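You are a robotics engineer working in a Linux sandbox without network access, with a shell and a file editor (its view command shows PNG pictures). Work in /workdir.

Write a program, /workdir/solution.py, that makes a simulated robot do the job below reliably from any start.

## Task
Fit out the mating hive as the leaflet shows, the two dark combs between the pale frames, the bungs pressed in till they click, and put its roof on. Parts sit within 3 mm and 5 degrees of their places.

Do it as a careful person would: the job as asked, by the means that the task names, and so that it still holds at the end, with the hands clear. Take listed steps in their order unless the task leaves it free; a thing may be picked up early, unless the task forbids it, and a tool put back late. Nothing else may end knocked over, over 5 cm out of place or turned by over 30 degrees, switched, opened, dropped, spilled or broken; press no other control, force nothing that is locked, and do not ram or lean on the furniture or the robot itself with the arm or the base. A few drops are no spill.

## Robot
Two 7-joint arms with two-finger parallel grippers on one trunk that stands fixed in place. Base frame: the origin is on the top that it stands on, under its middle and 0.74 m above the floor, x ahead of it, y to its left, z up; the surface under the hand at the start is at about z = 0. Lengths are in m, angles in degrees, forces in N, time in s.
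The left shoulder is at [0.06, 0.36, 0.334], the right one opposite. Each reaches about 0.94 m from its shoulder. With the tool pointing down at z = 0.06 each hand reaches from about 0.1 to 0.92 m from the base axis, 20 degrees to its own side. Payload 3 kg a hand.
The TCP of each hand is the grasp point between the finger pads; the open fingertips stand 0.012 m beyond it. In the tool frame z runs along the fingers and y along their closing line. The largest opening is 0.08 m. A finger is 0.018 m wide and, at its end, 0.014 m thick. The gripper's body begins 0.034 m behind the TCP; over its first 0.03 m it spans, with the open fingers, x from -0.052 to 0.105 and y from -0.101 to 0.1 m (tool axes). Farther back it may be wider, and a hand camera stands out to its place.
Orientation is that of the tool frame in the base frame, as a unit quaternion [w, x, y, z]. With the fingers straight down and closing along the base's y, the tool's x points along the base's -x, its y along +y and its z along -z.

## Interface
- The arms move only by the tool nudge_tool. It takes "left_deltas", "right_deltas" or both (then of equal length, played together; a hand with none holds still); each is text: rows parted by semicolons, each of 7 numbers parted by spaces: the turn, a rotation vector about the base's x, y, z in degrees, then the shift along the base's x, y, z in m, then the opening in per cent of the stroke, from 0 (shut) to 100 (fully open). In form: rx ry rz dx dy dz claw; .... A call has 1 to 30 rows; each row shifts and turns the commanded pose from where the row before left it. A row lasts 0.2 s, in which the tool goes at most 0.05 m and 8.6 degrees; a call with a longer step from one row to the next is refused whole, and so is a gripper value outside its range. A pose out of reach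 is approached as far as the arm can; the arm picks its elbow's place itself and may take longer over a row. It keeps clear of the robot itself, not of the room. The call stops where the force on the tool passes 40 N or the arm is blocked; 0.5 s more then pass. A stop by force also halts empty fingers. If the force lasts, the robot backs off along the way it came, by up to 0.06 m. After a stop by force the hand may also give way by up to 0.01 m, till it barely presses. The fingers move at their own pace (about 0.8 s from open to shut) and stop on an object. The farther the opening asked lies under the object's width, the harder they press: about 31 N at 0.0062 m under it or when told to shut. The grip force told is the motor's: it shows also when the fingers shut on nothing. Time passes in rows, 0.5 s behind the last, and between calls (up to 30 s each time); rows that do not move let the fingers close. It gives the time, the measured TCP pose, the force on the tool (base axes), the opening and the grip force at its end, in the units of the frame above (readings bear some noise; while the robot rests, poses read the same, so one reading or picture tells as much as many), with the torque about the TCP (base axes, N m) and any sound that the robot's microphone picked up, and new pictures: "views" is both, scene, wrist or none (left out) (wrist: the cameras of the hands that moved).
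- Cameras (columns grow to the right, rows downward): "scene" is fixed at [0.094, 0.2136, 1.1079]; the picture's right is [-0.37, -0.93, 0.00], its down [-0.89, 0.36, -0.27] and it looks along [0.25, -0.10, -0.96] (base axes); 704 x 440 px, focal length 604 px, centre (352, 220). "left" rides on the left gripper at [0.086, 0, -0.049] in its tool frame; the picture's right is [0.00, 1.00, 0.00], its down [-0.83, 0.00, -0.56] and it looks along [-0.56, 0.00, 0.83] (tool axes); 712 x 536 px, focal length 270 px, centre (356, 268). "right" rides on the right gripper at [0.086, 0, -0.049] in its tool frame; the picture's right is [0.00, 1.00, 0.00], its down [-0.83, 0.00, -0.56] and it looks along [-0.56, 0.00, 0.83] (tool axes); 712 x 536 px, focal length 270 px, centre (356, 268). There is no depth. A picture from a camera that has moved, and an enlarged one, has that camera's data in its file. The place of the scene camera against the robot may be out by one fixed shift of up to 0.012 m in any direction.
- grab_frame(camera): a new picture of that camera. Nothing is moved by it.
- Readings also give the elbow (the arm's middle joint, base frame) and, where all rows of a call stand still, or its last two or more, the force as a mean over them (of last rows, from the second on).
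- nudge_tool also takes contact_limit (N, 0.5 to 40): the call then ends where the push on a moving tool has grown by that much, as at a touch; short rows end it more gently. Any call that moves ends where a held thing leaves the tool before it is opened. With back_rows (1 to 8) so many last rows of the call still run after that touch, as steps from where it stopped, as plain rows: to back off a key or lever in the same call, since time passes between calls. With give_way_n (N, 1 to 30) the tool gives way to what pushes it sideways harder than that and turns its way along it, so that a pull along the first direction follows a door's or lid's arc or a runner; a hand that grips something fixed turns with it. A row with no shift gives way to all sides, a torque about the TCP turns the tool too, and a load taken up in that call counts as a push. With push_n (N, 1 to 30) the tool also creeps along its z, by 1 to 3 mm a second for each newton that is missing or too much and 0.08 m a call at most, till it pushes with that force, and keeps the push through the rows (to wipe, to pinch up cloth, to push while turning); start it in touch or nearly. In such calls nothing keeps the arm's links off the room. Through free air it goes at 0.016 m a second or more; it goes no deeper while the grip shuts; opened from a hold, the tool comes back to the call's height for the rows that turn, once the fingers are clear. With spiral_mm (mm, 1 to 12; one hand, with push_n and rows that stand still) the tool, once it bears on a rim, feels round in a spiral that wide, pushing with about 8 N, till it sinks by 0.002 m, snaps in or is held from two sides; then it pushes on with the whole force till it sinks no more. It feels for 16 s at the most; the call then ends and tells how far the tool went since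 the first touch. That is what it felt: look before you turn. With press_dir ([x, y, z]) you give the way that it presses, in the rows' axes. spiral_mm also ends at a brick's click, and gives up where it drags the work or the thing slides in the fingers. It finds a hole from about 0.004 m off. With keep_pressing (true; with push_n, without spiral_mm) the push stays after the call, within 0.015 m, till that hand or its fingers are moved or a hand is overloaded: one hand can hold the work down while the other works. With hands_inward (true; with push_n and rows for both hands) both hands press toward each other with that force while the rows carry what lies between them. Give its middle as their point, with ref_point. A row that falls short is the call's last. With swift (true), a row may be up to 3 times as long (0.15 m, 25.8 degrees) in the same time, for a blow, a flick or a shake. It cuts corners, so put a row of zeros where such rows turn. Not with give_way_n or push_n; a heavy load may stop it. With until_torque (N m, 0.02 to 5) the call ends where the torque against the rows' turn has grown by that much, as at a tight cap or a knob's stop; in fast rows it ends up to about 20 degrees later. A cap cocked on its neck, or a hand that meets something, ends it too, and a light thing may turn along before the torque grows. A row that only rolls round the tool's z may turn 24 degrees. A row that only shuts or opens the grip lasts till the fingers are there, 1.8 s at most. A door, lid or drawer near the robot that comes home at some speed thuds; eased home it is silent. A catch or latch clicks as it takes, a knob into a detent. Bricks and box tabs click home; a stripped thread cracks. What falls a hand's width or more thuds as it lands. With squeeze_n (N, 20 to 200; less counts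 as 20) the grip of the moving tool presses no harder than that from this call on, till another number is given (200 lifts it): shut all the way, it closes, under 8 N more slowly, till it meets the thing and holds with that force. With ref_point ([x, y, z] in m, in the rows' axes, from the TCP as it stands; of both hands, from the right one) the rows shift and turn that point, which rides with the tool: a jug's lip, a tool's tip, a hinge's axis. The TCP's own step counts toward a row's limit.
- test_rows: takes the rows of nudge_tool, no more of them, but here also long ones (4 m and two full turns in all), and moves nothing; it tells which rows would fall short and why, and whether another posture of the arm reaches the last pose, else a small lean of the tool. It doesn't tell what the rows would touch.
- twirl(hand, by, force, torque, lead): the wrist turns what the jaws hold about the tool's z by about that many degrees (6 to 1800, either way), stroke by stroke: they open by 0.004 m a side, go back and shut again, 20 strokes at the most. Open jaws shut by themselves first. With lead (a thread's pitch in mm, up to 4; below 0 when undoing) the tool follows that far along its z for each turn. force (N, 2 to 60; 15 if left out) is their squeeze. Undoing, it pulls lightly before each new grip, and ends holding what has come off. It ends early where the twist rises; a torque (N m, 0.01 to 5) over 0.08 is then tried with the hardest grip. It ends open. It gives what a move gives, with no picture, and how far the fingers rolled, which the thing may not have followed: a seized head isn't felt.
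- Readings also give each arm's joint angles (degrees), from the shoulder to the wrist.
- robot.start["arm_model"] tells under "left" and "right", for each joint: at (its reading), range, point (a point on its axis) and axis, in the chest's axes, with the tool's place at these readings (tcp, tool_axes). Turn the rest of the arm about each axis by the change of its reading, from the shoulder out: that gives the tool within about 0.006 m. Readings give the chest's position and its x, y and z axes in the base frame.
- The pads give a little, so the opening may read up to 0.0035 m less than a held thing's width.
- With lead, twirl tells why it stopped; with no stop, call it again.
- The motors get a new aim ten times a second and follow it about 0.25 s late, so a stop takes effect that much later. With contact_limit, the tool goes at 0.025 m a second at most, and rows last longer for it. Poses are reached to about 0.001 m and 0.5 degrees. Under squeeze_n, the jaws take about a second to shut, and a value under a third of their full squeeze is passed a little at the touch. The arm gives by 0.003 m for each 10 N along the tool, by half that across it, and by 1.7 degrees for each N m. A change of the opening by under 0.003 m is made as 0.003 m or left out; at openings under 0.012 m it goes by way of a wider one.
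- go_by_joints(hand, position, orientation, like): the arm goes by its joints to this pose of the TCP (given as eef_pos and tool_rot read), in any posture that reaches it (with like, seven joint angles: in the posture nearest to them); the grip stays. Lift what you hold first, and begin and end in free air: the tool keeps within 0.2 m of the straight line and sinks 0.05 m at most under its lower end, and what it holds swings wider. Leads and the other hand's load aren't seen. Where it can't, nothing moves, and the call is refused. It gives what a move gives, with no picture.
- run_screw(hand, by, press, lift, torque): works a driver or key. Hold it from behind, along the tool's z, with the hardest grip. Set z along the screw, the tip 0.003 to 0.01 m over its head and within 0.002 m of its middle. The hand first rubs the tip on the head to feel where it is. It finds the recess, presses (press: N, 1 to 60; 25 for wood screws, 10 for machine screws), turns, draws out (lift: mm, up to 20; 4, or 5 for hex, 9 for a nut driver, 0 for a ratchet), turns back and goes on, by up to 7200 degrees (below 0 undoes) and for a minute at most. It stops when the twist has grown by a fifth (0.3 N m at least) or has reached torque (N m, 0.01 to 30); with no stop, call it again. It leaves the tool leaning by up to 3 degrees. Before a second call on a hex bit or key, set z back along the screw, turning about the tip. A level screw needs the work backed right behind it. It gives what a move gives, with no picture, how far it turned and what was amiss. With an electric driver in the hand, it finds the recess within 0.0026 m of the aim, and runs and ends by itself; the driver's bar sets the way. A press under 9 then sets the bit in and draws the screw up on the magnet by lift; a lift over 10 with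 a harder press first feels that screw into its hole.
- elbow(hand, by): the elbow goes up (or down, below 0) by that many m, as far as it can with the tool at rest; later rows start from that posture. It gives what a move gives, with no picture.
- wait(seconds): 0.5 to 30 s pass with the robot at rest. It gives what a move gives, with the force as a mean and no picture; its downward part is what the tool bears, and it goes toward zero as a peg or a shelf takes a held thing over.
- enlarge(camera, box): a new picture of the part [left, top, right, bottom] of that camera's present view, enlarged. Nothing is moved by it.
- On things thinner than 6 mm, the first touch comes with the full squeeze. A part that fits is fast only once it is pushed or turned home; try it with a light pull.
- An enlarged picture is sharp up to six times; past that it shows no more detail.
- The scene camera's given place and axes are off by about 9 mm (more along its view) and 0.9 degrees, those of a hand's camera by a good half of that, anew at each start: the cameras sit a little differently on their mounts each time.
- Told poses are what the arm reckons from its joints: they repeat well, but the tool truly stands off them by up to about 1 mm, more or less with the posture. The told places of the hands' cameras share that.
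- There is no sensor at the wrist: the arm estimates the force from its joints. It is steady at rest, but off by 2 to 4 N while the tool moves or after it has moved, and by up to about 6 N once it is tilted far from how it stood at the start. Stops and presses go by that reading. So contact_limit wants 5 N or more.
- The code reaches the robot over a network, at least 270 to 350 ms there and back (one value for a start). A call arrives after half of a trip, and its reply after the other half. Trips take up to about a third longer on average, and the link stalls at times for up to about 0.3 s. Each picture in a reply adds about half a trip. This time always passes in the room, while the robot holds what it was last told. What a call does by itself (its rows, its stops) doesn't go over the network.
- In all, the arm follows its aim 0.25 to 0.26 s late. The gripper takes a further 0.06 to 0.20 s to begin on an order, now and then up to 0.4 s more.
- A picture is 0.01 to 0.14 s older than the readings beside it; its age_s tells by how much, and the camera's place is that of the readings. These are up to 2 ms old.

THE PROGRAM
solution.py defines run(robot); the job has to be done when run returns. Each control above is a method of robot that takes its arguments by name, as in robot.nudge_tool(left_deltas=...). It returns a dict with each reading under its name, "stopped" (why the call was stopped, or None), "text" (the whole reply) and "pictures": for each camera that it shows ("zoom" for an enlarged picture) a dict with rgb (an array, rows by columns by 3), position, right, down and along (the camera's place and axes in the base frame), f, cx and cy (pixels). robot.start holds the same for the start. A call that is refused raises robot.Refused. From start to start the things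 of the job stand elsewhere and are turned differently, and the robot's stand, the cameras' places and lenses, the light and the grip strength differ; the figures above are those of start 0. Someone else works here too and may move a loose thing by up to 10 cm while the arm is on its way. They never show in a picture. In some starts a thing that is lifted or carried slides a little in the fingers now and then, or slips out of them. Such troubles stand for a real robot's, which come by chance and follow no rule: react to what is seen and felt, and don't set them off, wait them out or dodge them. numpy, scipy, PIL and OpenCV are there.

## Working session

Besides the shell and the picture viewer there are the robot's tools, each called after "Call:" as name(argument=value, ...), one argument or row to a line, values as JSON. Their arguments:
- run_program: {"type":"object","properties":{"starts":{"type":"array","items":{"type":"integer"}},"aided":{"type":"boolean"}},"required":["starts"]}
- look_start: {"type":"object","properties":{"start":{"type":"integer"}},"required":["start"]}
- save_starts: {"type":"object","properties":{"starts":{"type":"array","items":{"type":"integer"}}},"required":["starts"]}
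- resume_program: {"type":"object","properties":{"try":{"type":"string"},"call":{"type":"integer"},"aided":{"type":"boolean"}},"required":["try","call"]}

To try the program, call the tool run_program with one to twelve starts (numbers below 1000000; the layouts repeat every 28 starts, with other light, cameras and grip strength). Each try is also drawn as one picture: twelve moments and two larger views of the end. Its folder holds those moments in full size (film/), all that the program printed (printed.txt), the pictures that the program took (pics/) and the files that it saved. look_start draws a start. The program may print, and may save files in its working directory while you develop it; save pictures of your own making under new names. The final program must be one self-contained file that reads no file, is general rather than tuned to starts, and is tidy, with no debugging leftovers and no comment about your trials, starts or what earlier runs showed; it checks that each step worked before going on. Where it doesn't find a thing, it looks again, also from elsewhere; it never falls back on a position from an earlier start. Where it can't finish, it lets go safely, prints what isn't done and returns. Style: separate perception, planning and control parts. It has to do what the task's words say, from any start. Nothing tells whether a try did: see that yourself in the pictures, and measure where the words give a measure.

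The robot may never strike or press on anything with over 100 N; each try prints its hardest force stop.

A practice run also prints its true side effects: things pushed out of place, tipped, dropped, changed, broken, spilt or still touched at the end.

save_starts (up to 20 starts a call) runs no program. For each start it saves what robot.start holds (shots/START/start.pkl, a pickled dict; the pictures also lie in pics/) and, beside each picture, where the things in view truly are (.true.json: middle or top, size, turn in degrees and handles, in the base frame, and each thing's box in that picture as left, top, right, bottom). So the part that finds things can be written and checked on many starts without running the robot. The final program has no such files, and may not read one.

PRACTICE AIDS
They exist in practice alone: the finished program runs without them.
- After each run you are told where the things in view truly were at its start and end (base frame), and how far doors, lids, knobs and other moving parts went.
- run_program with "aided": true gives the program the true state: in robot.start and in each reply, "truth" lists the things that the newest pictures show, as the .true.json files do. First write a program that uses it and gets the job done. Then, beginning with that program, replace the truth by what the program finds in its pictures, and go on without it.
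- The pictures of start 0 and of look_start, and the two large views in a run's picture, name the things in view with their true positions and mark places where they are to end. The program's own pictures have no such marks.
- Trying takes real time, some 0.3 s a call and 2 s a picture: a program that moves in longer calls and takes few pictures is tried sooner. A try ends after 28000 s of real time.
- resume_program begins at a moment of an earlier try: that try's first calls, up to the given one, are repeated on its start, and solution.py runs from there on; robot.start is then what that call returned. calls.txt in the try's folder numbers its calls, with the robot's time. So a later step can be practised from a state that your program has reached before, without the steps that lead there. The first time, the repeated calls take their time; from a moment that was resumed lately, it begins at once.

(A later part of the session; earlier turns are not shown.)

```bash
cd /workdir; sed -n 140,170p src/b_things.py; cat src/c_vision.py
```

```text
        return max(self.rests, key=lambda rest: rest.pose[2, :3] @ pose[2, :3])

    def is_at_rest(self, pose):
        """Whether a pose is one of those in which it lies at the start."""
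        difference = self.resting(pose).pose[2] - pose[2]
        return np.linalg.norm(difference[:3]) < 0.04 and abs(difference[3]) < 3 * MM

    def half_turns(self, pose):
        """The poses that fill the same outline as this one but differ from it."""
        axes = "xyz" if self.symmetry == 1 else "x"
        return [pose @ shift(*self.middle) @ turn(axis, 180) @ shift(*-self.middle) for axis in axes]

    @cached_property
    def skin(self):
        *faces, areas = columns(self.faces)
        chosen = np.searchsorted(np.cumsum(areas), spread(0, areas.sum(), areas.sum() / 240))
        points, normals, materials = (column[chosen] for column in faces)
        exposure = [~self.screens.hide(self.middle + 0.35 * unit(np.array(direction)), points + MM * normals)
                    for direction in itertools.product(range(-3, 4), repeat=3)]
        return Skin(points, normals, materials, np.reshape(exposure, (7, 7, 7, -1)))


HIVE_RIM = 137
GROOVE = -42
NOTCHES = (-16, 20, 56, 92)
HOLES = (-75, 75)
IN_RACK = [shift(z=8 * MM)]


def hive_shape():
    blocks = walls("yellow", 82, 127, 6, 0, HIVE_RIM) + [("yellow", -76, 76, -121, 121, 0, 12)]
# =====================================================================================
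# Perception
# =====================================================================================

# Mean and spread of each material's colour: log red / green, log blue / green and log
# brightness, all taken against the table's colour. Metal has a second, brown tone where it mirrors the room.
COLOURS = {
    "table": ((0.0, 0.0, -0.15), (0.03, 0.035, 0.4)),
    "yellow": ((0.42, -0.85, -0.25), (0.06, 0.2, 0.35)),
    "liner": ((0.38, -0.25, -0.3), (0.07, 0.17, 0.4)),
    "pale": ((0.26, -0.05, 0.1), (0.04, 0.07, 0.45)),
    "pine": ((0.33, -0.06, 0.15), (0.03, 0.04, 0.25)),
    "cork": ((0.39, -0.19, -0.2), (0.045, 0.055, 0.35)),
    "brown": ((0.45, -0.22, -0.8), (0.08, 0.15, 0.45)),
    "red": ((0.85, 0.0, -0.3), (0.14, 0.06, 0.45)),
    "blue": ((-0.22, 0.55, -0.4), (0.15, 0.11, 0.45)),
    "white": ((0.145, 0.14, 0.2), (0.028, 0.035, 0.45)),
    "metal": ((0.14, 0.17, 0.1), (0.03, 0.045, 0.45), (0.24, 0.0, -0.3), (0.045, 0.085, 0.2)),
    "paper": ((0.17, 0.14, 0.35), (0.028, 0.035, 0.3)),
}


def sample(image, pixels):
    """Bilinear values at pixel places of any array shape."""
    flat = pixels.reshape(-1, 2).astype(np.float32)
    rows = np.resize(flat, (len(flat) // 1024 + 1, 1024, 2))
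    values = cv2.remap(image, rows, None, cv2.INTER_LINEAR, borderMode=cv2.BORDER_REPLICATE)
    return values.reshape((-1,) + image.shape[2:])[:len(flat)].reshape(pixels.shape[:-1] + image.shape[2:])


def log_colours(rgb):
    logs = np.log(rgb + 4.0)
    return np.stack([logs[..., 0] - logs[..., 1], logs[..., 2] - logs[..., 1], np.log(rgb.mean(-1) + 4.0)], axis=-1)


def camera_pose(picture):
    pose = shift(*picture["position"])
    axes = np.stack([picture["right"], picture["down"], picture["along"]], axis=1)
    pose[:3, :3] = Rotation.from_matrix(axes).as_matrix()
    return pose


class Camera:
    """What is learnt about one hand's camera: its offset on the mount and its colour cast."""

    def __init__(self):
        self.offset = np.zeros(6)
        self.table_colour = None


class View:
    """One picture with its camera's place."""

    def __init__(self, picture, camera, screens):
        self.camera, self.screens = camera, screens
        self.image = cv2.GaussianBlur(picture["rgb"].astype(np.float32), (0, 0), 0.7)
        self.size = np.array(self.image.shape[1::-1])
        self.focal = picture["f"]
        self.centre = np.array([picture["cx"], picture["cy"]]) - 0.5
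        self.told = camera_pose(picture)
        colours = log_colours(self.image)
        self.colours = (colours - self._table_colour(colours[::4, ::4].reshape(-1, 3))).astype(np.float16)
        self.maps = {}

    def _table_colour(self, colours):
        if self.camera.table_colour is None:
            red, blue = colours[:, 0], colours[:, 1]
            greenness = -(red + blue) * (np.abs(red - blue) < 0.35) * (red < 0.05)
            self.camera.table_colour = np.median(colours[greenness >= np.percentile(greenness, 80)], axis=0)
        table = colours[np.linalg.norm((colours - self.camera.table_colour)[:, :2], axis=1) < 0.06]
        if len(table) > 0.08 * len(colours):
            self.camera.table_colour = np.median(table, axis=0)
        return self.camera.table_colour

    @property
    def pose(self):
        return self.told @ from_twist(self.camera.offset)

    @property
    def eye(self):
        return self.pose[:3, 3]

    def project(self, points, pose=None):
        local = apply(inverse(self.pose if pose is None else pose), points)
        return local[..., :2] / np.maximum(local[..., 2:], 1e-3) * self.focal + self.centre

    def within(self, pixels, margin=3):
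        return ((pixels > margin) & (pixels < self.size - 1 - margin)).all(-1)

    def cast(self, screens):
        """Maps, of every third pixel, of the range to the screens or the robot and of the box that is met."""
        grid = np.stack(np.meshgrid(*(np.arange(0, size, 3) for size in self.size)), axis=-1)
        rays = unit(np.dstack([(grid - self.centre) / self.focal, np.ones(grid.shape[:2])]) @ self.pose[:3, :3].T)
        maps = Boxes.join([screens, self.screens]).cast(self.eye, rays.reshape(-1, 3))
        return [values.reshape(grid.shape[:2]) for values in maps]

    def cells(self, pixels):
        """The indices of pixels in such maps."""
        index = np.rint(np.clip(pixels, 0, self.size - 3) / 3).astype(int)
        return index[..., 1], index[..., 0]

    def lead(self, points, pixels, ranges):
        """How far points lie before what a map of ranges shows; below 0 they are hidden."""
        lead = ranges[self.cells(pixels)] - np.linalg.norm(points - self.eye, axis=-1)
        return np.where(self.within(pixels), lead, -1.0)

    def likeness(self, material):
        """A map from 0 to 255 of how well each pixel suits a material."""
        if material not in self.maps:
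            tones = np.array(COLOURS[material], np.float32).reshape(-1, 2, 3)
            squares = np.min([(((self.colours - mean) / deviation) ** 2).sum(-1) for mean, deviation in tones], axis=0)
            self.maps[material] = np.rint(255 / (1 + (squares / 7) ** 3)).astype(np.uint8)
        return self.maps[material]

    def suits(self, pixels, materials):
        """The likeness, from 0 to 1, at pixels; the first axis runs along the materials."""
        result = np.zeros(pixels.shape[:-1], np.float32)
        for material in set(materials):
            result[materials == material] = sample(self.likeness(material), pixels[materials == material])
        return result / 255


@dataclass
class Traces:
    """A model's visible edge points in one view, and the picture's edge strength across each."""
    view: View
    points: np.ndarray
    pixels: np.ndarray
    normals: np.ndarray
    slopes: np.ndarray
    strength: np.ndarray
    gradient: np.ndarray
    reach: int

    STEP = 0.5

    def peaks(self, expected, window):
        """For each point the offset of the best edge near the expected offset, and its strength."""
        offsets = np.arange(-self.reach, self.reach + 1) * self.STEP
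        g = self.gradient
        summit = np.zeros(g.shape, bool)
        summit[:, 1:-1] = (g[:, 1:-1] > g[:, :-2]) & (g[:, 1:-1] >= g[:, 2:])
        merit = summit * self.strength * np.exp(-0.5 * ((offsets - expected[:, None]) / window) ** 2)
        rows, best = np.arange(len(g)), np.clip(merit.argmax(1), 1, g.shape[1] - 2)
        before, here, after = g[rows, best - 1], g[rows, best], g[rows, best + 1]
        refined = np.clip(0.5 * (before - after) / np.minimum(before - 2 * here + after, -1e-6), -1, 1)
        return offsets[best] + refined * self.STEP, (summit * self.strength)[rows, best]


def trace(view, shape, pose, screens, reach):
    """Read the picture across the shape's visible edges, reach m to either side."""
    points, tangents, one, two, materials, creases = shape.edges
    rotation, eye = pose[:3, :3], view.eye
    world, one, two = apply(pose, points), one @ rotation.T, two @ rotation.T
    sight = unit(eye - world)
    facing = np.stack([(one * sight).sum(1), (two * sight).sum(1)], axis=1)
    outline = (facing > 0).sum(1) == 1
    keep = np.where(creases, facing.max(1) > 0.03, outline) & view.within(view.project(world))
    keep &= np.abs((tangents @ rotation.T * sight).sum(1)) < 0.985
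    blockers = Boxes.join([shape.screens.at(pose), view.screens, screens])
    keep[keep] = ~blockers.hide(eye, (world + (one + two) * 0.3 * MM + sight * 1.5 * MM)[keep])
    if keep.sum() < 6:
        return None
    world, outward = world[keep], (one + two)[keep]
    pixels = view.project(world)
    along = unit(view.project(world + tangents[keep] @ rotation.T * 1e-4) - pixels)
    normals = along[:, ::-1] * [-1, 1]
    flat = np.abs((one * two).sum(1))[keep] > 0.999
    outward = np.where(flat[:, None], unit(two - one)[keep], outward)
    normals *= np.sign(((view.project(world + outward * 1e-4) - pixels) * normals).sum(1, keepdims=True) + 1e-12)
    slopes = np.stack([((view.project(world + 1e-4 * d) - pixels) * normals).sum(1) / 1e-4 for d in np.eye(3)], axis=1)
    count = int(np.clip(reach * np.median(np.linalg.norm(slopes, axis=1)), 4, 70) / Traces.STEP)
    across = pixels[:, None] + np.arange(-count - 2, count + 3)[:, None] * Traces.STEP * normals[:, None]
    profile = np.mean([sample(view.image, across + side * along[:, None]) for side in (-2.0, 0.0, 2.0)], axis=0)
    gradient = np.linalg.norm(profile[:, 4:] - profile[:, :-4], axis=2)
    inside = view.suits(across[:, 2:-2] - 2.0 * normals[:, None], materials[keep])
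    strength = gradient ** 2 / (gradient ** 2 + 14.0 ** 2) * (0.5 + 0.5 * inside) * view.within(across[:, 2:-2], 1)
    return Traces(view, points[keep], pixels, normals, slopes, strength, gradient, count)


@dataclass
class Fit:
    pose: np.ndarray
    support: float = 0.0
    count: int = 0
    matches: list = field(default_factory=list)
    detail: float = 0.0  # the patches of picture in which an edge is explained, less twice those in which one is missed
    colour: float = 0.0

    @property
    def quality(self):
        return self.support * self.colour * self.count / (self.count + 8)

    @property
    def clear(self):
        return self.count >= 20 and self.support > 0.55

    @property
    def sure(self):
        return self.support > 0.65 and self.quality > 0.33

    @property
    def sharp(self):
        """Whether the edges alone settle it, whatever colour a shiny face mirrors."""
        return self.support > 0.8 and self.count >= 30

    @property
    def evidence(self):
        """Of rival poses for one shape, the one that explains more edges is the better."""
        return (self.support - 0.5) * self.count

    def rank(self):
        return self.sure, self.evidence * self.colour


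def search_twist(traces, jacobians, sigma):
    """The twist within about two sigma that lays the model's edges on the strongest picture edges."""
    random = np.random.default_rng(0)
    best, width = np.zeros(6), 1.0
    for _ in range(5):
        trials = best + width * sigma * random.standard_normal((500, 6))
        trials[0] = best
        scores = -0.01 * ((trials / sigma) ** 2).sum(1) * sum(len(j) for j in jacobians) / 6
        for t, jacobian in zip(traces, jacobians):
            blur = max(0.5, 0.15 * width * np.median(np.linalg.norm(jacobian * sigma, axis=1)) / t.STEP)
            strength = cv2.GaussianBlur(t.strength, (2 * int(3 * blur) + 1, 1), blur)
            index = np.clip(np.rint(trials @ jacobian.T / t.STEP).astype(int) + t.reach, 0, 2 * t.reach)
            scores += strength[np.arange(len(strength)), index].sum(1)
        best, width = trials[scores.argmax()], width * 0.5
    return best


def fit_edges(shape, pose, views, screens, frame, sigma, search=True):
    """Refine a pose. It may shift along and turn about the axes of frame by sigma (mm and degrees)."""
    sigma = np.maximum(np.r_[np.array(sigma[:3]) * MM, np.radians(sigma[3:])], 1e-6)
    radius = np.linalg.norm(apply(pose, shape.boxes.corners()) - frame[:3, 3], axis=1).max()
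    reach = 2.5 * (sigma[:3].max() + 0.6 * radius * sigma[3:].max())
    total, result = np.zeros(6), Fit(pose)
    for stage in range(0 if search else 1, 3):
        moved = frame @ from_twist(total) @ inverse(frame) @ pose
        traces = [t for t in (trace(v, shape, moved, screens, 3 * MM if stage else reach) for v in views) if t]
        if not traces:
            return Fit(moved)
        levers = [apply(moved, t.points) - apply(frame, total[:3]) for t in traces]
        jacobians = [np.hstack([t.slopes @ frame[:3, :3], np.cross(lever, t.slopes) @ frame[:3, :3]])
                     for t, lever in zip(traces, levers)]
        twist = np.zeros(6) if stage else search_twist(traces, jacobians, sigma)
        jacobian = np.vstack(jacobians)
        for window in (2.5, 1.5, 1.0):
            peaks = [t.peaks(j @ twist, window) for t, j in zip(traces, jacobians)]
            offsets, strength = (np.concatenate(column) for column in zip(*peaks))
            for _ in range(3):
                weight = strength / (1 + ((offsets - jacobian @ twist) / (0.6 * window)) ** 2) ** 2 / 2.0
                information = jacobian.T @ (jacobian * weight[:, None]) + np.diag(sigma ** -2.0)
                twist = np.linalg.solve(information, jacobian.T @ (weight * offsets) - total / sigma ** 2)
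        total = total + twist
        found = (np.abs(offsets - jacobian @ twist) < 1.3) * np.minimum(strength / 0.35, 1)
        matches = [(t.view, t.points, t.pixels + offset[:, None] * t.normals, t.normals, power)
                   for t, (offset, power) in zip(traces, peaks)]
        patches = np.vstack([np.c_[np.rint(match[2] / 5), np.full(len(match[2]), i)] for i, match in enumerate(matches)])
        detail = len(np.unique(patches[found > 0.5], axis=0)) - 2 * len(np.unique(patches[found <= 0.5], axis=0))
        result = Fit(frame @ from_twist(total) @ inverse(frame) @ pose, found.mean(), len(found), matches, detail)
    return result


def upright_frame(shape, pose):
    return shift(*apply(pose, shape.middle))


def adjust(fits, hive_pose):
    """The camera's offset and the hive's pose on the table that explain the edges matched in several views."""
    scales = np.r_[[5 * MM] * 3, [0.01] * 3, 0.05, 0.05, 0.7 * MM, 0.1, np.tile([0.5 * MM] * 3 + [0.0015] * 3, len(fits))]

    def unpack(values):
        values = values * scales
        pose = shift(*hive_pose[:2, 3]) @ from_twist(np.r_[values[6:9], 0, 0, values[9]])
        return values[:6], pose @ turn("z", heading(hive_pose[:, 0])), values[10:].reshape(-1, 6)

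    def residuals(values):
        offset, pose, arm_errors = unpack(values)
        rows = [values]
        for fit, arm_error in zip(fits, arm_errors):
            for view, points, pixels, normals, strength in fit.matches:
                inliers = np.abs(((view.project(apply(fit.pose, points)) - pixels) * normals).sum(1)) < 1.0
                seen = view.project(apply(pose, points), view.told @ from_twist(arm_error) @ from_twist(offset))
                rows.append(((seen - pixels) * normals).sum(1) * inliers * np.sqrt(strength))
        return np.concatenate(rows)

    return unpack(least_squares(residuals, np.zeros(len(scales)), method="lm").x)[:2]


def calibrate(camera, views, hive_pose):
    """Find a camera's offset on its mount, and the hive's pose, from several views of the hive."""
    hive_pose = shift(*hive_pose[:2, 3]) @ turn("z", heading(hive_pose[:, 0]))
    for heights, sigma in (((-9, 0, 9), (7, 7, 4, 0.6, 0.6, 1)), ((-4, 0, 4), (4, 4, 3, 0.4, 0.4, 0.6)),
                           ((0,), (1.5, 1.5, 1.5, 0.3, 0.3, 0.3))):
        firsts = [raised(hive_pose, height * MM) for height in heights]
        fits = [max((fit_edges(HIVE, pose, [view], Boxes.of([]), upright_frame(HIVE, pose), sigma) for pose in firsts),
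                    key=lambda fit: fit.support) for view in views]
        least = max(0.45, sorted(fit.support for fit in fits)[-3:][0] - 0.12)
        fits = [fit for fit in fits if fit.support > least]
        if len(fits) < 3:
            raise Trouble("the hive's edges are not clear enough to align the camera")
        camera.offset, hive_pose = adjust(fits, hive_pose)
    return hive_pose
```

```bash
cd /workdir; cat src/d_detect.py src/e_arm.py
```

```text
class Search:
    """Looks for one shape in some views, by its colours first and then by its edges."""

    def __init__(self, shape, views, screens):
        self.shape, self.views, self.screens = shape, views, screens
        self.ranges = [view.cast(screens)[0] for view in views]

    def colour_scores(self, poses):
        """For each pose, how well the shape's colours are there and its main colour is not all round it."""
        rest, (around, one, two) = self.shape.resting(poses[0]), self.shape.surround
        kinds = np.r_[rest.materials, [""] * len(around)]
        materials = np.where(kinds == "", self.shape.material, kinds)
        rotations, places = poses[:, :3, :3], poses[:, None, :3, 3]
        world = np.vstack([rest.points, around]) @ rotations.transpose(0, 2, 1) + places
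        sums, counts = np.zeros((2,) + world.shape[:2])
        for view, ranges in zip(self.views, self.ranges):
            eyes, pixels = (view.eye - places) @ rotations, view.project(world)
            facing = (unit(eyes - rest.points) * rest.normals).sum(2) > 0.15
            outline = (((eyes - around) * one).sum(2) > 0) != (((eyes - around) * two).sum(2) > 0)
            likeness, lead = view.suits(pixels.transpose(1, 0, 2), materials).T, view.lead(world, pixels, ranges)
            explained = lead < np.where(kinds == "", 1.0, 0.02)
            weights = np.hstack([facing, outline]) * (lead > 0) * (1 - likeness * explained)
            sums += weights * np.abs(likeness - (kinds == ""))
            counts += weights
        means = {kind: (sums[:, kinds == kind].sum(1) + 1.5) / (counts[:, kinds == kind].sum(1) + 4.0)
                 for kind in set(kinds)}
        return means.pop("") * np.mean(list(means.values()), axis=0)

    def _seeds(self, rest, low, high, step):
        """Poses on a grid, wherever there is room and the views show the colour of the shape's middle."""
        mark = apply(rest.pose, rest.mark)
        spots = np.dstack(np.meshgrid(*(np.arange(a, b, step) for a, b in zip(low, high)), mark[2]))
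        votes, voters = np.zeros((2,) + spots.shape[:2])
        for view, ranges in zip(self.views, self.ranges):
            pixels = view.project(spots)
            seen = view.lead(spots, pixels, ranges) > 0.02
            votes += seen * cv2.dilate(sample(view.likeness(rest.mark_material), pixels) * seen, np.ones((3, 3))) / 255
            voters += seen
        spots = spots[votes > 0.5 * np.maximum(voters, 1)]
        spots = spots[~self.screens.hide(np.array([0, 0, 100.0]), spots * [1, 1, 0] + [0, 0, 0.03])]
        turns = [turn("z", yaw) @ shift(*-mark) @ rest.pose for yaw in range(0, 360 // self.shape.symmetry, 15)]
        poses = np.tile(turns, (len(spots), 1, 1))
        poses[:, :3, 3] += np.repeat(spots, len(turns), axis=0)
        return poses

    def _climb(self, pose, step):
        """The pose near a seed whose colours suit best, and its score."""
        random, middle = np.random.default_rng(0), apply(pose, self.shape.middle)
        for width in (1.0, 0.6, 0.3):
            twists = width * random.standard_normal((50, 3)) * (step, step, np.radians(7))
            twists[0] = 0
            moves = np.tile(np.eye(4), (len(twists), 1, 1))
            moves[:, :3, :3], moves[:, :2, 3] = about("z", twists[:, 2]), twists[:, :2]
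            poses = shift(*middle) @ moves @ shift(*-middle) @ pose
            scores = self.colour_scores(poses)
            pose = poses[scores.argmax()]
        return pose, scores.max()

    def _peaks(self, poses, scores, count):
        """The best of some poses that lie well apart from each other and not inside another thing."""
        ends = np.array(self.shape.extent) @ poses[:, :3, :3].transpose(0, 2, 1) + poses[:, None, :3, 3]
        radius = max(0.02, 0.15 * np.linalg.norm(np.ptp(self.shape.extent, axis=0)))
        left, peaks = np.array(scores), []
        while len(peaks) < count and left.max() > max(0.2, 0.6 * scores[peaks].max(initial=0)):
            index = left.argmax()
            free = self.shape.bulk.at(poses[index]).clearance(self.screens) > -15 * MM
            left[np.linalg.norm(ends - ends[index], axis=2).max(1) < (radius if free else radius / 2)] = 0
            peaks += [index] * int(free)
        return peaks

    def settle(self, pose, sigma):
        """Fit the edges from a pose and rate the result by edges and colours."""
        fit = fit_edges(self.shape, pose, self.views, self.screens, upright_frame(self.shape, pose), sigma)
        if self.screens.distance(apply(fit.pose, [self.shape.middle]))[0] > 0:
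            fit.colour = self.colour_scores(fit.pose[None])[0]
        return fit

    def best(self, low, high, sigma):
        """The best fit of the shape, lying as it can, with its middle in a rectangle of the table."""
        step = np.clip(np.median(np.ptp(self.shape.extent, axis=0)) / 12, 7 * MM, 20 * MM)
        leads, best = [], Fit(np.eye(4))
        for seeds in filter(len, (self._seeds(rest, low, high, step) for rest in self.shape.rests)):
            scores = np.concatenate([self.colour_scores(seeds[i:i + 1000]) for i in range(0, len(seeds), 1000)])
            leads += [self._climb(seeds[index], step) for index in self._peaks(seeds, scores, 8)]
        for index in self._peaks(*columns(leads), 6) if leads else ():
            pose, score = leads[index]
            for wider in (1, 2.5) if score > 0.7 * best.colour * best.sure else ():
                fit = self.settle(pose, np.array(sigma) * [wider, wider, 1, 1, 1, wider])
                best = max(best, fit, key=Fit.rank)
                if fit.support > 0.8 or best.support > 0.8:
                    break
        return best


class FreeSearch:
    """Looks for a shape that may lie in any way, where its colours show and the known things don't explain them."""

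    FLIPS = Rotation.create_group("O").as_matrix()

    def __init__(self, thing, views, scene):
        self.shape, self.views, self.screens = thing.shape, views, scene.screens([thing])
        self.random, self.solids = np.random.default_rng(0), scene.solids([thing])
        self.size = np.linalg.norm(np.ptp(self.shape.extent, axis=0))
        materials, self.kinds = np.unique(self.shape.skin.materials, return_inverse=True)
        (boxes, paints), self.ranges, self.gains = scene.paint([thing]), [], []
        for view in views:
            ranges, met = view.cast(Boxes.join([boxes, scene.leaflet.boxes]) if scene.leaflet.pose is not None else boxes)
            likeness = {name: cv2.blur(view.likeness(name), (3, 3))[::3, ::3] / 255 for name in {*materials, *paints}}
            explained = np.where((met < 0) | (met >= len(paints)), 1.0, 0.3)
            for name in set(paints):
                painted = np.isin(met, np.nonzero(np.array(paints) == name)).astype(np.uint8)
                explained = np.maximum(explained, cv2.dilate(painted, np.ones((3, 3))) * likeness[name])
            self.ranges.append(ranges)
            self.gains.append(np.dstack([likeness[name] - explained for name in materials]))

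    def _tally(self, poses):
        """For each pose, the share of the views that it fills, and how much better than before it explains that."""
        skin, rotations, places = self.shape.skin, poses[:, :3, :3], poses[:, None, :3, 3]
        world = skin.points @ rotations.transpose(0, 2, 1) + places
        filled, gained = 1e-9, -0.3 * len(self.views) * np.clip(-world[..., 2] / 0.01, 0, 1).sum(1)
        for view, ranges, gains in zip(self.views, self.ranges, self.gains):
            eyes, pixels = ((view.eye - places) @ rotations)[:, 0] - self.shape.middle, view.project(world)
            weights = np.maximum(unit(eyes) @ skin.normals.T, 0) * skin.exposed(unit(eyes))
            weights *= (view.lead(world, pixels, ranges) > -3 * MM) * 0.12 / np.maximum((eyes ** 2).sum(1), 0.08)[:, None]
            filled, gained = filled + weights.sum(1), gained + (weights * gains[(*view.cells(pixels), self.kinds)]).sum(1)
        return filled, gained

    def scores(self, poses):
        return self._tally(poses)[1]

    def _placed(self, rotations, points, pivots):
        """The poses that put pivots of the shape at points."""
        poses = np.tile(np.eye(4), (len(rotations), 1, 1))
        poses[:, :3, :3], poses[:, :3, 3] = rotations, points - (rotations @ pivots[..., None])[..., 0]
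        return poses

    def _seeds(self, low, high, count=5000):
        """Poses of any turn through the points at which most views show something new in the shape's colours."""
        spots = np.stack(np.meshgrid(*(np.arange(a, b, 0.009) for a, b in zip((*low, 0.005), (*high, 0.2)))), axis=-1)
        spots, votes, voters = spots.reshape(-1, 3), 0.0, 1.0
        for view, ranges, gains in zip(self.views, self.ranges, self.gains):
            pixels = view.project(spots)
            seen = view.lead(spots, pixels, ranges) > 0
            votes, voters = votes + seen * gains.max(2)[view.cells(pixels)], voters + seen
        spots = spots[np.argsort(-votes / voters)[:int(10 + 0.3 * (self.size / 0.009) ** 2)]]
        pivots = (self.random.choice(self.shape.skin.points, count) + self.shape.middle) / 2
        rotations = Rotation.from_quat(self.random.standard_normal((count, 4))).as_matrix()
        return self._placed(rotations, self.random.choice(spots, count), pivots)

    def _best_of(self, poses, count):
        scores = np.concatenate([self.scores(poses[i:i + 1000]) for i in range(0, len(poses), 1000)])
        return poses[np.argsort(-scores)[:count]]

    def _climb(self, poses, widths, brood=24):
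        """Each pose moved on by random steps, of so many degrees and as far at its ends, that raise its score."""
        for width in np.radians(widths):
            steps = width * self.random.standard_normal((2, len(poses), brood, 3)) * (np.arange(brood) > 0)[:, None]
            turns, shifts = (steps * self.random.uniform(0.2, 1, (2, len(poses), brood, 1))).reshape(2, -1, 3)
            parents = np.repeat(poses, brood, axis=0)
            middles = parents[:, :3] @ np.r_[self.shape.middle, 1] + shifts * (0.25 * self.size + 0.005)
            young = self._placed(Rotation.from_rotvec(turns).as_matrix() @ parents[:, :3, :3], middles, self.shape.middle)
            poses = young[self.scores(young).reshape(-1, brood).argmax(1) + brood * np.arange(len(poses))]
        return poses

    def settle(self, pose, sigma):
        fit = fit_edges(self.shape, pose, self.views, self.screens, upright_frame(self.shape, pose), sigma)
        filled, gained = self._tally(fit.pose[None])
        fit.colour = gained[0] / filled[0]
        return fit

    def best(self, low, high, seats, sigma):
        """The best fit of the shape over a rectangle of the table or in one of its seats, or None."""
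        poses = self._climb(self._best_of(self._seeds(low, high), 50), (30, 25, 20, 15))
        poses = self._climb(self._best_of(poses, 12), (20, 15, 10, 7, 5))
        flipped = [self._placed(pose[:3, :3] @ self.FLIPS, apply(pose, self.shape.middle), self.shape.middle)
                   for pose in self._best_of(poses, 2)]
        poses = self._climb(self._best_of(np.vstack([poses, *flipped]), 24), (15, 10, 7, 5, 4, 3, 2))
        poses = self._best_of(poses, 12)
        scores = self.scores(poses)
        fits = [self.settle(pose, sigma) for pose in poses[scores >= min(0.6 * scores[0], scores[0])]]
        fits += [self.settle(pose, sigma) for pose in self.shape.half_turns(max(fits, key=lambda f: f.detail).pose)]
        fits = [fit for fit in fits if fit.support > 0.68 and fit.colour > 0.12
                and self.solids.distance(apply(fit.pose, self.shape.skin.points)).min() > -5 * MM]
        fits += [fit for fit in (self.settle(seat, sigma) for seat in seats) if fit.support > 0.8]
        return max((fit for fit in fits if fit.count >= 40), key=lambda fit: fit.detail, default=None)


class Watch:
    """Keeps the scene in step with what the pictures show."""

    # How far a pose may be off, in mm along and degrees about x, y and z.
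    LYING = (3, 3, 1, 0.3, 0.3, 2)
    STANDING = (3, 3, 3, 1.5, 1.5, 2)
    STEADY = (1.5, 1.5, 1, 0.15, 0.15, 0.3)
    NUDGED = (6, 6, 1, 0.15, 0.15, 3)
    HELD = ((2, 0.5, 2, 0.6, 3, 0.6), (8, 0.7, 8, 1, 12, 1), (14, 1.5, 14, 3, 16, 3))
    LOOSE = ((4, 4, 4, 3, 3, 3), (8, 8, 8, 8, 8, 8))

    def __init__(self, scene):
        self.scene = scene

    def _search(self, thing, views):
        riders = self.scene.fitted if thing is self.scene.hive else []
        return Search(thing.shape, views, self.scene.screens([thing, *riders]))

    def first_sight_of_hive(self, views):
        """Find the hive before the cameras are aligned, when each view has to stand alone."""
        fits = [self._search(self.scene.hive, [view]).best((0.15, -0.6), (0.7, 0.6), (6, 6, 3, 0.5, 0.5, 3))
                for view in views]
        best = max(fits, key=lambda fit: fit.quality)
        if best.clear and best.quality > 0.2:
            self.scene.hive.pose, self.scene.centre = best.pose, best.pose[:3, 3] * [1, 1, 0]

    def find(self, thing, views, near=None):
        """Search for a thing all over the table, or near a point. Its pose is None if it isn't seen."""
        scene = self.scene
        low, high = scene.work_area() if near is None else (near[:2] - 0.22, near[:2] + 0.22)
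        fit = self._search(thing, views).best(low, high, self.LYING)
        pose = fit.pose if fit.sure else None
        if thing.lost_at is not None and thing in scene.parts and len(views) > 1:
            seats = [scene.hive.pose @ twin.seat for twin in scene.twins(thing)]
            fallen = FreeSearch(thing, views, scene).best(low, high, seats, self.LOOSE[0])
            if fallen and (pose is None or fit.detail < 0.85 * fallen.detail):
                pose = fallen.pose
        scene.set_pose(thing, pose)

    def _settle(self, search, thing):
        lying = thing.shape.is_at_rest(thing.pose) and thing.pose[2, 3] < 5 * MM
        return search.settle(thing.pose, self.LYING if lying else self.STANDING)

    def follow(self, thing, view):
        """Measure a thing anew, searching round its place if it may have left. Returns whether it is seen."""
        search, middle = self._search(thing, [view]), thing.middle[:2]
        fit = self._settle(search, thing)
        if fit.support < 0.92 and not thing.shape.is_at_rest(thing.pose):
            rivals = [search.settle(pose, self.STANDING) for pose in thing.shape.half_turns(fit.pose)]
            fit = max([fit] + [rival for rival in rivals if rival.support > fit.support + 0.07], key=lambda f: f.detail)
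        seen = fit.sharp or fit.sure or fit.support > 0.7 and fit.count >= 60
        if not fit.sharp:
            rival = search.best(middle - 0.14, middle + 0.14, self.LYING)
            if rival.sure and (not seen or rival.support > fit.support + 0.1):
                fit, seen = rival, True
        self.scene.set_pose(thing, fit.pose if seen else None)
        return seen

    def notice_changes(self, views, skip=()):
        """Search anew for the things that are in plain view but not at their places. Returns those."""
        gone = []
        for thing in self.scene.known([*skip, *self.scene.fitted]):
            fit = self._settle(self._search(thing, views), thing)
            if fit.count > 0.15 * len(thing.shape.edges[0]) and fit.support < 0.45 and fit.colour < 0.45:
                gone.append(thing)
        for thing in gone:
            thing.lose()
        for thing in gone:
            self.find(thing, views, thing.lost_at)
        return gone

    def steady_pose(self, thing, view, screens):
        """The pose of a thing that should stand still as this view shows it, or as known if it is hidden; or None."""
        screens, frame = Boxes.join([screens, self.scene.screens([thing])]), upright_frame(thing.shape, thing.pose)
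        fit = fit_edges(thing.shape, thing.pose, [view], screens, frame, self.STEADY)
        if fit.count < 20:
            return thing.pose
        if fit.support < 0.75:
            nudged = fit_edges(thing.shape, thing.pose, [view], screens, frame, self.NUDGED)
            fit = nudged if nudged.sharp and nudged.count >= 60 else fit
        if thing is self.scene.hive and fit.sharp and fit.count >= 100 and not close(fit.pose, thing.pose, 3 * MM, 1):
            self.scene.set_pose(thing, fit.pose)
        return fit.pose if fit.clear else None

    def free_pose(self, shape, guesses, view, frame, sigmas, skip=()):
        """The pose of a thing in a hand or in the hive, tried from some guesses with growing freedom, or None."""
        best, screens = Fit(guesses[0]), self.scene.screens(skip)
        for sigma in sigmas:
            fit = max((fit_edges(shape, guess, [view], screens, frame, sigma) for guess in guesses),
                      key=lambda fit: fit.support)
            best = fit if fit.support > best.support + 0.08 else best
            if best.support > 0.8:
                break
        return best.pose if best.clear else None


# =====================================================================================
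# Planning
# =====================================================================================

class Arm:
    """The kinematics of one arm. Joint angles are given as the robot reads them."""

    UPPER = np.array([0.0825, 0, 0.316])
    FORE = np.array([-0.0825, 0, 0.384])
    WRIST = np.array([-0.088, 0, 0.207])
    RADII = np.array([0.1, 0.083, 0.062, 0.062, 0.062, 0.062, 0.06, 0.06, 0.062, 0.062, 0.058, 0.058, 0.055,
                      0.06, 0.052, 0.052])
    TRUNK = slice(0, 8)
    LIMB = slice(6, None)
    STRAIN_LIMIT = 7.0
    ROLLS = np.radians(np.arange(-207.0, 118.0, 2.0))

    def __init__(self, model, chest):
        self.shoulder = np.array(model["point"][0]) + chest
        self.limits = np.array(model["range"])
        mirror = np.sign(model["axis"][0][2])
        self.signs = np.array([mirror, 1, mirror, 1, mirror, 1, mirror])

    def links(self, joints):
        """The orientations of the seven links, for one posture or many."""
        angles = np.radians(np.asarray(joints) * self.signs)
        return list(itertools.accumulate((about(axis, angles[..., i]) for i, axis in enumerate("zyzyzyz")), np.matmul))

    def tool(self, joints):
        links = self.links(joints)
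        pose = np.tile(np.eye(4), np.shape(joints)[:-1] + (1, 1))
        pose[..., :3, 3] = self.shoulder + links[2] @ self.UPPER + links[3] @ self.FORE + links[5] @ self.WRIST
        pose[..., :3, :3] = links[6]
        return pose

    def spheres(self, joints):
        """Centres of the spheres (of RADII) that cover the arm from its foot to its wrist."""
        links = self.links(joints)
        elbow = self.shoulder + links[2] @ self.UPPER
        wrist, shoulder = elbow + links[3] @ self.FORE, self.shoulder + 0 * elbow
        side = self.signs[0] * links[4][..., 1]
        return np.stack([shoulder - [0, 0, 0.3], shoulder - [0, 0, 0.2], shoulder - [0, 0, 0.11],
                         shoulder + 0.07 * links[1][..., 1], shoulder - 0.07 * links[1][..., 1],
                         shoulder + 0.1 * links[1][..., 2], shoulder + 0.19 * links[1][..., 2],
                         shoulder + 0.27 * links[1][..., 2], elbow + 0.055 * links[3][..., 1],
                         elbow - 0.055 * links[3][..., 1], wrist - 0.28 * links[3][..., 2],
                         wrist - 0.19 * links[3][..., 2], wrist - 0.1 * links[3][..., 2] + 0.06 * side, wrist,
                         wrist + 0.07 * side, wrist + links[5] @ [-0.088, 0, -0.03]], axis=-2)

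    def follow(self, joints, poses):
        """The postures that track poses with the least joint motion, as the arm does, from several first postures."""
        path = []
        for pose in poses:
            for _ in range(2):
                links = self.links(joints)
                upper, fore, wrist = links[2] @ self.UPPER, links[3] @ self.FORE, links[5] @ self.WRIST
                levers = np.stack([upper + fore + wrist] * 3 + [fore + wrist, wrist, wrist, 0 * wrist], axis=1)
                axes = np.stack([link[..., 1 if i % 2 else 2] for i, link in enumerate(links)], axis=1)
                jacobian = np.concatenate([np.cross(axes, levers), axes], axis=2) * self.signs[:, None]
                twist = Rotation.from_matrix(pose[:3, :3] @ links[6].transpose(0, 2, 1)).as_rotvec()
                error = np.hstack([pose[:3, 3] - self.shoulder - levers[:, 0], twist])[..., None]
                damped = jacobian.transpose(0, 2, 1) @ jacobian + 1e-5 * np.eye(6)
                joints = joints + np.degrees(jacobian @ np.linalg.solve(damped, error))[..., 0]
            path.append(joints)
        return np.stack(path, axis=1)

    def postures(self, tool):
        """All postures within the joints' ranges that put the tool at a pose."""
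        roll = np.tile(self.ROLLS * self.signs[6], 2)
        hand = tool[:3, :3] @ about("z", -roll)
        back = (self.shoulder - tool[:3, 3]) @ hand + self.WRIST
        upper, fore = np.linalg.norm(self.UPPER), np.linalg.norm(self.FORE)
        straight = np.arctan2(self.UPPER[0], self.UPPER[2]) - np.arctan2(self.FORE[0], self.FORE[2])
        with np.errstate(invalid="ignore", divide="ignore"):
            bend = straight + np.arccos(((back ** 2).sum(1) - upper ** 2 - fore ** 2) / (2 * upper * fore))
            seen = -(about("y", -bend) @ self.UPPER + self.FORE)
            twist = np.arcsin(-back[:, 1] / seen[:, 0])
        twist[len(self.ROLLS):] = np.pi - twist[len(self.ROLLS):]
        nod = np.arctan2(seen[:, 0] * np.cos(twist), seen[:, 2]) - np.arctan2(back[:, 0], back[:, 2])
        top = hand @ about("y", -nod) @ about("z", -twist) @ about("y", -bend)
        lean = np.arccos(np.clip(top[:, 2, 2], -1, 1))
        solutions = [np.stack([np.arctan2(s * top[:, 1, 2], s * top[:, 0, 2]), s * lean,
                               np.arctan2(s * top[:, 2, 1], -s * top[:, 2, 0]), bend, twist, nod, roll], axis=1)
                     for s in (1, -1)]
        joints = np.degrees(np.vstack(solutions)) * self.signs
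        middle = self.limits.mean(1)
        joints = middle + wrap(joints - middle)
        return joints[((joints > self.limits[:, 0]) & (joints < self.limits[:, 1])).all(1)]

    def strain(self, joints):
        """How awkward postures are: near a joint's end, the elbow swung or low, the wrist flipped."""
        room = np.minimum(joints - self.limits[:, 0], self.limits[:, 1] - joints)
        room[..., 3] = np.minimum(2.5 * room[..., 3], 1.5 * (joints[..., 3] - 35))
        links = self.links(joints)
        elbow_height = (links[2] @ self.UPPER)[..., 2]
        return (12 * np.exp(-np.maximum(room, -50) / 8).sum(-1) + 2 * links[3][..., 2, 1] ** 2
                + (joints[..., 2] / 100) ** 2 + (joints[..., 4] / 100) ** 2
                + 30 * np.maximum(0.15 - elbow_height, 0) + np.maximum(20 - joints[..., 5], 0) / 10)

    def easy_postures(self, tool, count=8):
        """The easiest postures for a pose that differ well from each other."""
        joints = self.postures(tool)
        strain = self.strain(joints)
        chosen = []
        for index in np.argsort(strain)[:(strain < self.STRAIN_LIMIT).sum()]:
            if len(chosen) < count and all(np.abs(joints[index] - other).max() > 15 for other in chosen):
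                chosen.append(joints[index])
        return np.array(chosen).reshape(-1, 7)
```

```bash
cd /workdir; sed -n 1,290p src/f_planner.py
```

```text
@dataclass
class Grasp:
    hold: Hold
    tool: np.ndarray  # the tool's pose in the thing's frame
    cost: float

    @property
    def opening(self):
        return (self.hold.width + self.hold.spare) * MM


@dataclass
class Stroke:
    """A way of the tool, in straight legs, between a thing and free air."""
    way: list  # the tool's poses from the contact to the entry
    path: np.ndarray  # the postures along it
    rest: np.ndarray  # the other arm's posture meanwhile
    cost: float

    @property
    def contact(self):
        return self.way[0]

    @property
    def entry(self):
        return self.way[-1]


@dataclass
class Meeting:
    """The other hand takes a thing over."""
    grasp: Grasp
    arrive: Stroke = None
    leave: Stroke = None


@dataclass
class Slide:
    """One hand presses on a thing and moves it over the table."""
    hand: object
    stroke: Stroke
    motion: np.ndarray
    cost: float


@dataclass
class Transfer:
    """One hand takes a thing and sets it down at a target."""
    hand: object
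    grasp: Grasp
    cost: float
    final: bool = True  # whether the target is the part's seat
    pick: Stroke = None  # None if the hand has it already
    meeting: Meeting = None
    place: Stroke = None
    target: np.ndarray = None


def tool_down(position, yaw, tilt=0.0):
    """The fingers down; a tilt above 0 lifts the camera's side."""
    return shift(*position) @ turn("z", yaw) @ turn("y", 180 + tilt)


def tool_for_view(mount, target, yaw, pitch, distance):
    """The tool pose that aims its camera at a point, pitched from straight down toward the yaw."""
    tool = tool_down((0, 0, 0), yaw, np.degrees(np.arccos(mount[2, 2])) - pitch)
    return shift(*(target - apply(tool @ mount, [0, 0, distance]))) @ tool


def fingertip_reach(tilt):
    """How far the lowest corner of tilted fingers lies under the TCP."""
    return (12 * np.cos(np.radians(tilt)) + 9 * np.sin(np.radians(abs(tilt)))) * MM


def grasps(holds, pose):
    """The ways to pinch a thing from above, where the closing line isn't too steep."""
    for hold in holds:
        closing, point = pose[:3, :3] @ hold.axis, apply(pose, np.array(hold.point) * MM)
        down, fingers = unit(closing[2] * closing - Z), finger_boxes((hold.width + hold.spare) * MM)
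        for flip, tilt in itertools.product(hold.flips, hold.tilts) if abs(closing[2]) < 0.75 else ():
            tool = shift(*point - fingertip_reach(tilt) * down) @ from_axes(flip * closing, down) @ turn("y", tilt)
            depth = min(hold.depth * MM, (fingers.at(tool).corners()[:, 2].min() - 0.7 * MM) / -down[2])
            if depth > MM:
                yield Grasp(hold, inverse(pose) @ shift(*depth * down) @ tool,
                            hold.cost + (tilt / 22) ** 2 + (tilt < 0) * 0.3)


def release_height(part, grasp):
    """How far over its seat the fingers have to let a part go."""
    tips = finger_boxes(grasp.opening).at(part.seat @ grasp.tool).corners()[:, 2].min()
    return max(part.finger_floor * MM - tips, 0.0)


def sphere_gap(boxes, centres, radii):
    distances = boxes.distance(centres.reshape(-1, 3)).reshape(centres.shape[:-1])
    return (distances - radii).min()


def shortest_path(nodes, passable):
    """The indices of the shortest chain of postures from the first to the second, or None."""
    queue, settled = [(0.0, [0])], set()
    while queue:
        _, path = heapq.heappop(queue)
        here = path[-1]
        if here in settled or here and not passable(path[-2], here):
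            continue
        if here == 1:
            return path
        settled.add(here)
        for onward in set(range(len(nodes))) - settled:
            length = np.abs(np.diff(nodes[path + [onward, 1]], axis=0)).max(1).sum()
            heapq.heappush(queue, (length + 30 * len(path), path + [onward]))
    return None


class Planner:
    """Finds postures, ways and grasps that keep clear of the things and of the robot itself."""

    CARRY_HEIGHT = 0.27
    EASY = 7.0  # the cost of a transfer up to which no detour is sought

    def __init__(self, scene, hands):
        self.scene, self.hands = scene, hands
        self.random = np.random.default_rng(0)
        self.failures = []  # hands and contacts of the strokes that went wrong in the present step
        self.endings = {}  # for a part, the ways to seat it after a hand-over

    def other(self, hand):
        return next(other for other in self.hands if other is not hand)

    # ----- clearance

    def gaps(self, hand, postures, body, obstacles, rest):
        """The least gap of an arm to the things, and that of it and its hand to the robot."""
        other = self.other(hand)
        mine, theirs = hand.arm.spheres(postures), other.arm.spheres(rest)
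        my_hand, their_hand = body.along(hand.arm.tool(postures)), other.body.at(other.arm.tool(rest))
        radii, limb, trunk = Arm.RADII, Arm.LIMB, Arm.TRUNK
        between = np.linalg.norm(mine[:, :, None] - theirs, axis=3) - radii[:, None] - radii
        own = min(sphere_gap(body, apply(inverse(tool), centres[trunk]), radii[trunk])
                  for tool, centres in zip(hand.arm.tool(postures), mine))
        return np.array([sphere_gap(obstacles, mine[:, limb], radii[limb]),
                         min(sphere_gap(their_hand, mine[:, limb], radii[limb]), between.min(), own,
                             sphere_gap(my_hand, theirs, radii), my_hand.clearance(their_hand))])

    def stroke(self, hand, way, opening, obstacles, rests=None):
        """The easiest postures for a way of the tool, given from the contact back to the entry, or None."""
        poses = way[:1] + [pose for a, b in zip(way, way[1:]) for pose in line(a, b, step=0.025)]
        fingers = finger_boxes(opening).along(poses).clearance(obstacles)
        palm = PALM.along(poses).clearance(obstacles)
        first = hand.arm.easy_postures(way[0]) if fingers > 0 and palm > 2 * MM else []
        if not len(first):
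            return None
        paths = hand.arm.follow(first, poses)
        strains = hand.arm.strain(paths).max(1) + np.maximum(np.ptp(paths, axis=1).max(1) - 40, 0) / 15
        tightness = 3 * np.exp(-palm / 0.005) + np.exp(-fingers / 0.002)
        tightness += 1.5 * sum(who is hand and close(failed, way[0], 0.04, 20) for who, failed in self.failures)
        rests = rests or (self.rest(self.other(hand)), self.rest(self.other(hand), way[0]))
        best = None
        for index in np.argsort(strains)[:(strains < Arm.STRAIN_LIMIT).sum()]:
            for effort, rest in enumerate(rests):
                cost = strains[index] + tightness + effort
                if best is None or cost + 0.4 < best.cost:
                    room = self.gaps(hand, paths[index], hand_boxes(opening), obstacles, rest)
                    cost += 4 * np.exp(-room.min() / 0.012)
                    if room.min() > 5 * MM and (best is None or cost < best.cost):
                        best = Stroke(way, paths[index], rest, cost)
        return best

    # ----- ways through free air

    def rest(self, hand, work=None):
        """A posture in which an idle arm is out of the way; with work, its shoulder turns its slim side there."""
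        side, shoulder = hand.side, hand.arm.shoulder
        offset = [0.32, side * max(side * (self.scene.centre[1] - shoulder[1]) + 0.45, 0.0), 0.08]
        if work is None:
            return hand.arm.easy_postures(tool_down(shoulder + offset, heading(offset)))[0]
        inward = np.clip(-0.65 * side * heading(work[:3, 3] - shoulder), -10, 60)
        return np.array([inward, -20, -inward - max(abs(heading(offset)), 35), 115, 0, 80, 0])

    def posture(self, hand, tools):
        """The easiest clear posture for any of several tool poses, and that pose."""
        obstacles, rest = self.scene.obstacles([hand.load]), self.other(hand).joints
        options = [(hand.arm.strain(joints) + np.abs(joints - hand.joints).max() / 150, joints, tool)
                   for tool in tools if hand.body.at(tool).clearance(obstacles) >= 0.025
                   for joints in hand.arm.easy_postures(tool, 3)]
        for _, joints, tool in sorted(options, key=lambda option: option[0]):
            if self.gaps(hand, joints[None], hand.body, obstacles, rest).min() > 0.025:
                return joints, tool
        raise Trouble(f"the {hand.name} arm has no clear posture there")

    def viewpoint(self, hand, target, yaws, pitches, distances):
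        """The easiest posture and tool pose among some ways of looking at a point."""
        return self.posture(hand, [tool_for_view(hand.mount, np.array(target), *way)
                                   for way in itertools.product(yaws, pitches, distances)])

    def leg_gaps(self, hand, start, end, obstacles, pits):
        """The least gaps to the things and to the robot on the straight way in joint space."""
        postures = np.linspace(start, end, 3 + int(np.abs(end - start).max() / 4))
        tools = hand.arm.tool(postures)
        places = tools[:, :3, 3]
        if (np.linalg.norm(places - np.linspace(places[0], places[-1], len(places)), axis=1).max() > 0.16
                or places[:, 2].min() < min(places[0, 2], places[-1, 2]) - 0.035
                or any(pit.distance(hand.load_middles(tools)).min() < 0 for pit in pits)):
            return -np.ones(2)
        room = hand.body.along(tools).clearance(obstacles)
        if room < -0.02:
            return -np.ones(2)
        return np.minimum(self.gaps(hand, postures, hand.body, obstacles, self.other(hand).joints), [room, 1])

    def vias(self, hand, ends, pits):
        """Postures to pass through: first some beside the ends and round the pits, then batches of random ones."""
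        tools, beside = hand.arm.tool(ends), []
        corners = np.vstack([np.zeros((0, 3))] + [pit.grown(0.035).corners()[::2] for pit in pits])
        corners[:, 2] = tools[:, 2, 3].max()
        for end, tool in zip(ends, tools):
            offsets = [(0, 0, 0.08), (0, 0, 0.18), (0.1, 0, 0.1), (-0.1, 0, 0.1), (0, 0.15, 0.02), (0, -0.15, 0.02),
                       (0, 0.15, 0.12), (0, -0.15, 0.12), (0.05, 0.1, 0.05), (0.05, -0.1, 0.05), *corners - tool[:3, 3]]
            beside += [hand.arm.follow(end[None], line(tool, shift(*by) @ tool, step=0.05))[0, -1] for by in offsets]
        yield beside + [ends.mean(0)] + ([] if self.scene.centre is None else [self.rest(hand)])
        for _ in range(1 if pits else 3):
            shares = np.clip(self.random.uniform(-0.5, 1.5, (40, 1)), 0, 1)
            scatter = self.random.uniform(5, 25, (40, 1)) * self.random.standard_normal((40, 7))
            yield ends[0] + shares * (ends[1] - ends[0]) + scatter

    def route_round(self, hand, goal, pits):
        """Postures by which an arm gets to a goal while its load keeps off some pits, or None."""
        obstacles, nodes = self.scene.obstacles([hand.load]), [np.array(hand.joints), goal]

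        @lru_cache(None)
        def room(one, two):
            return self.leg_gaps(hand, nodes[one], nodes[two], obstacles, pits)

        def passable(one, two):
            tightest = np.minimum(room(one, one), room(two, two))
            return (room(one, two) >= np.minimum(0.023, tightest - 0.2 * np.abs(tightest) - 0.5 * MM)).all()

        if room(1, 1).min() < MM:
            return None
        if passable(0, 1):
            return [goal]
        for vias in self.vias(hand, np.array(nodes), pits):
            nodes += [via for via in vias if hand.arm.strain(via) < 1.5 * Arm.STRAIN_LIMIT
                      and self.leg_gaps(hand, via, via, obstacles, pits).min() > 0.015]
            path = shortest_path(np.array(nodes), passable)
            if path:
                return [nodes[index] for index in path[1:]]
        return None

    def route(self, hand, goal):
        """Postures by which an arm gets to a goal; a load goes round the open hive where it can."""
        ends = hand.arm.tool(np.array([hand.joints, goal]))
        pits = [pit for pit in (self.scene.pits(hand.load) if hand.load else [])
                if pit.distance(hand.load_middles(ends)).min() > 0]
        route = pits and self.route_round(hand, goal, pits) or self.route_round(hand, goal, [])
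        if not route:
            raise OutOfReach(f"the {hand.name} arm has no clear way")
        return route

    # ----- taking and setting down

    def lifts(self, way, least_rise):
        """A way led on to the height for carrying or, with a penalty, less high: the robot may be in its own way."""
        rises = max(self.CARRY_HEIGHT - way[-1][2, 3], least_rise), least_rise
        return [(penalty, way + [raised(way[-1], rise)]) for penalty, rise in zip((0, 2), rises)]

    def ways_to_seat(self, part, grasp, seat):
        """Ways with penalties. A part that may sink comes in along the hive, lined up with it; the gate before it."""
        drop, hive = release_height(part, grasp), self.scene.hive.pose
        way = [raised(seat @ grasp.tool, height) for height in (drop, part.stops[0] * MM)]
        runs = np.array([-1, 1]) * (HIVE.extent[1][1] + part.shape.extent[1][1] + 0.035) - part.seat[1, 3]
        legs = [(3 * (abs(run) - 0.08), (0, run, 0)) for run in runs] * part.may_sink
        if part.standoff:
            way.append(shift(*0.01 * Z - part.standoff * MM * hive[:3, 0]) @ way[-1])
            legs += [(penalty + 0.7, leg + 0.035 * Z) for penalty, leg in legs] + [(0.7, (-0.04, 0, 0.05))]
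            above, level = self.lifts(way, 0.01)[:1], [(0, way)]
        else:
            above = level = self.lifts(way, max(HIVE_RIM + 20 - part.seat[2, 3] / MM - part.stops[0], 20) * MM)
        return ([(penalty + 2.5 * part.may_sink, way) for penalty, way in above]
                + [(penalty + extra, way + [shift(*hive[:3, :3] @ leg) @ way[-1]])
                   for penalty, way in level for extra, leg in legs])

    def easiest(self, hand, ways, opening, obstacles):
        """The easiest stroke on any of some ways with penalties, or None."""
        best = None
        for penalty, way in sorted(ways, key=lambda entry: entry[0]):
            stroke = None if best and best.cost < penalty + 3 else self.stroke(hand, way, opening, obstacles)
            if stroke and (best is None or stroke.cost + penalty < best.cost):
                best = replace(stroke, cost=stroke.cost + penalty)
        return best
```

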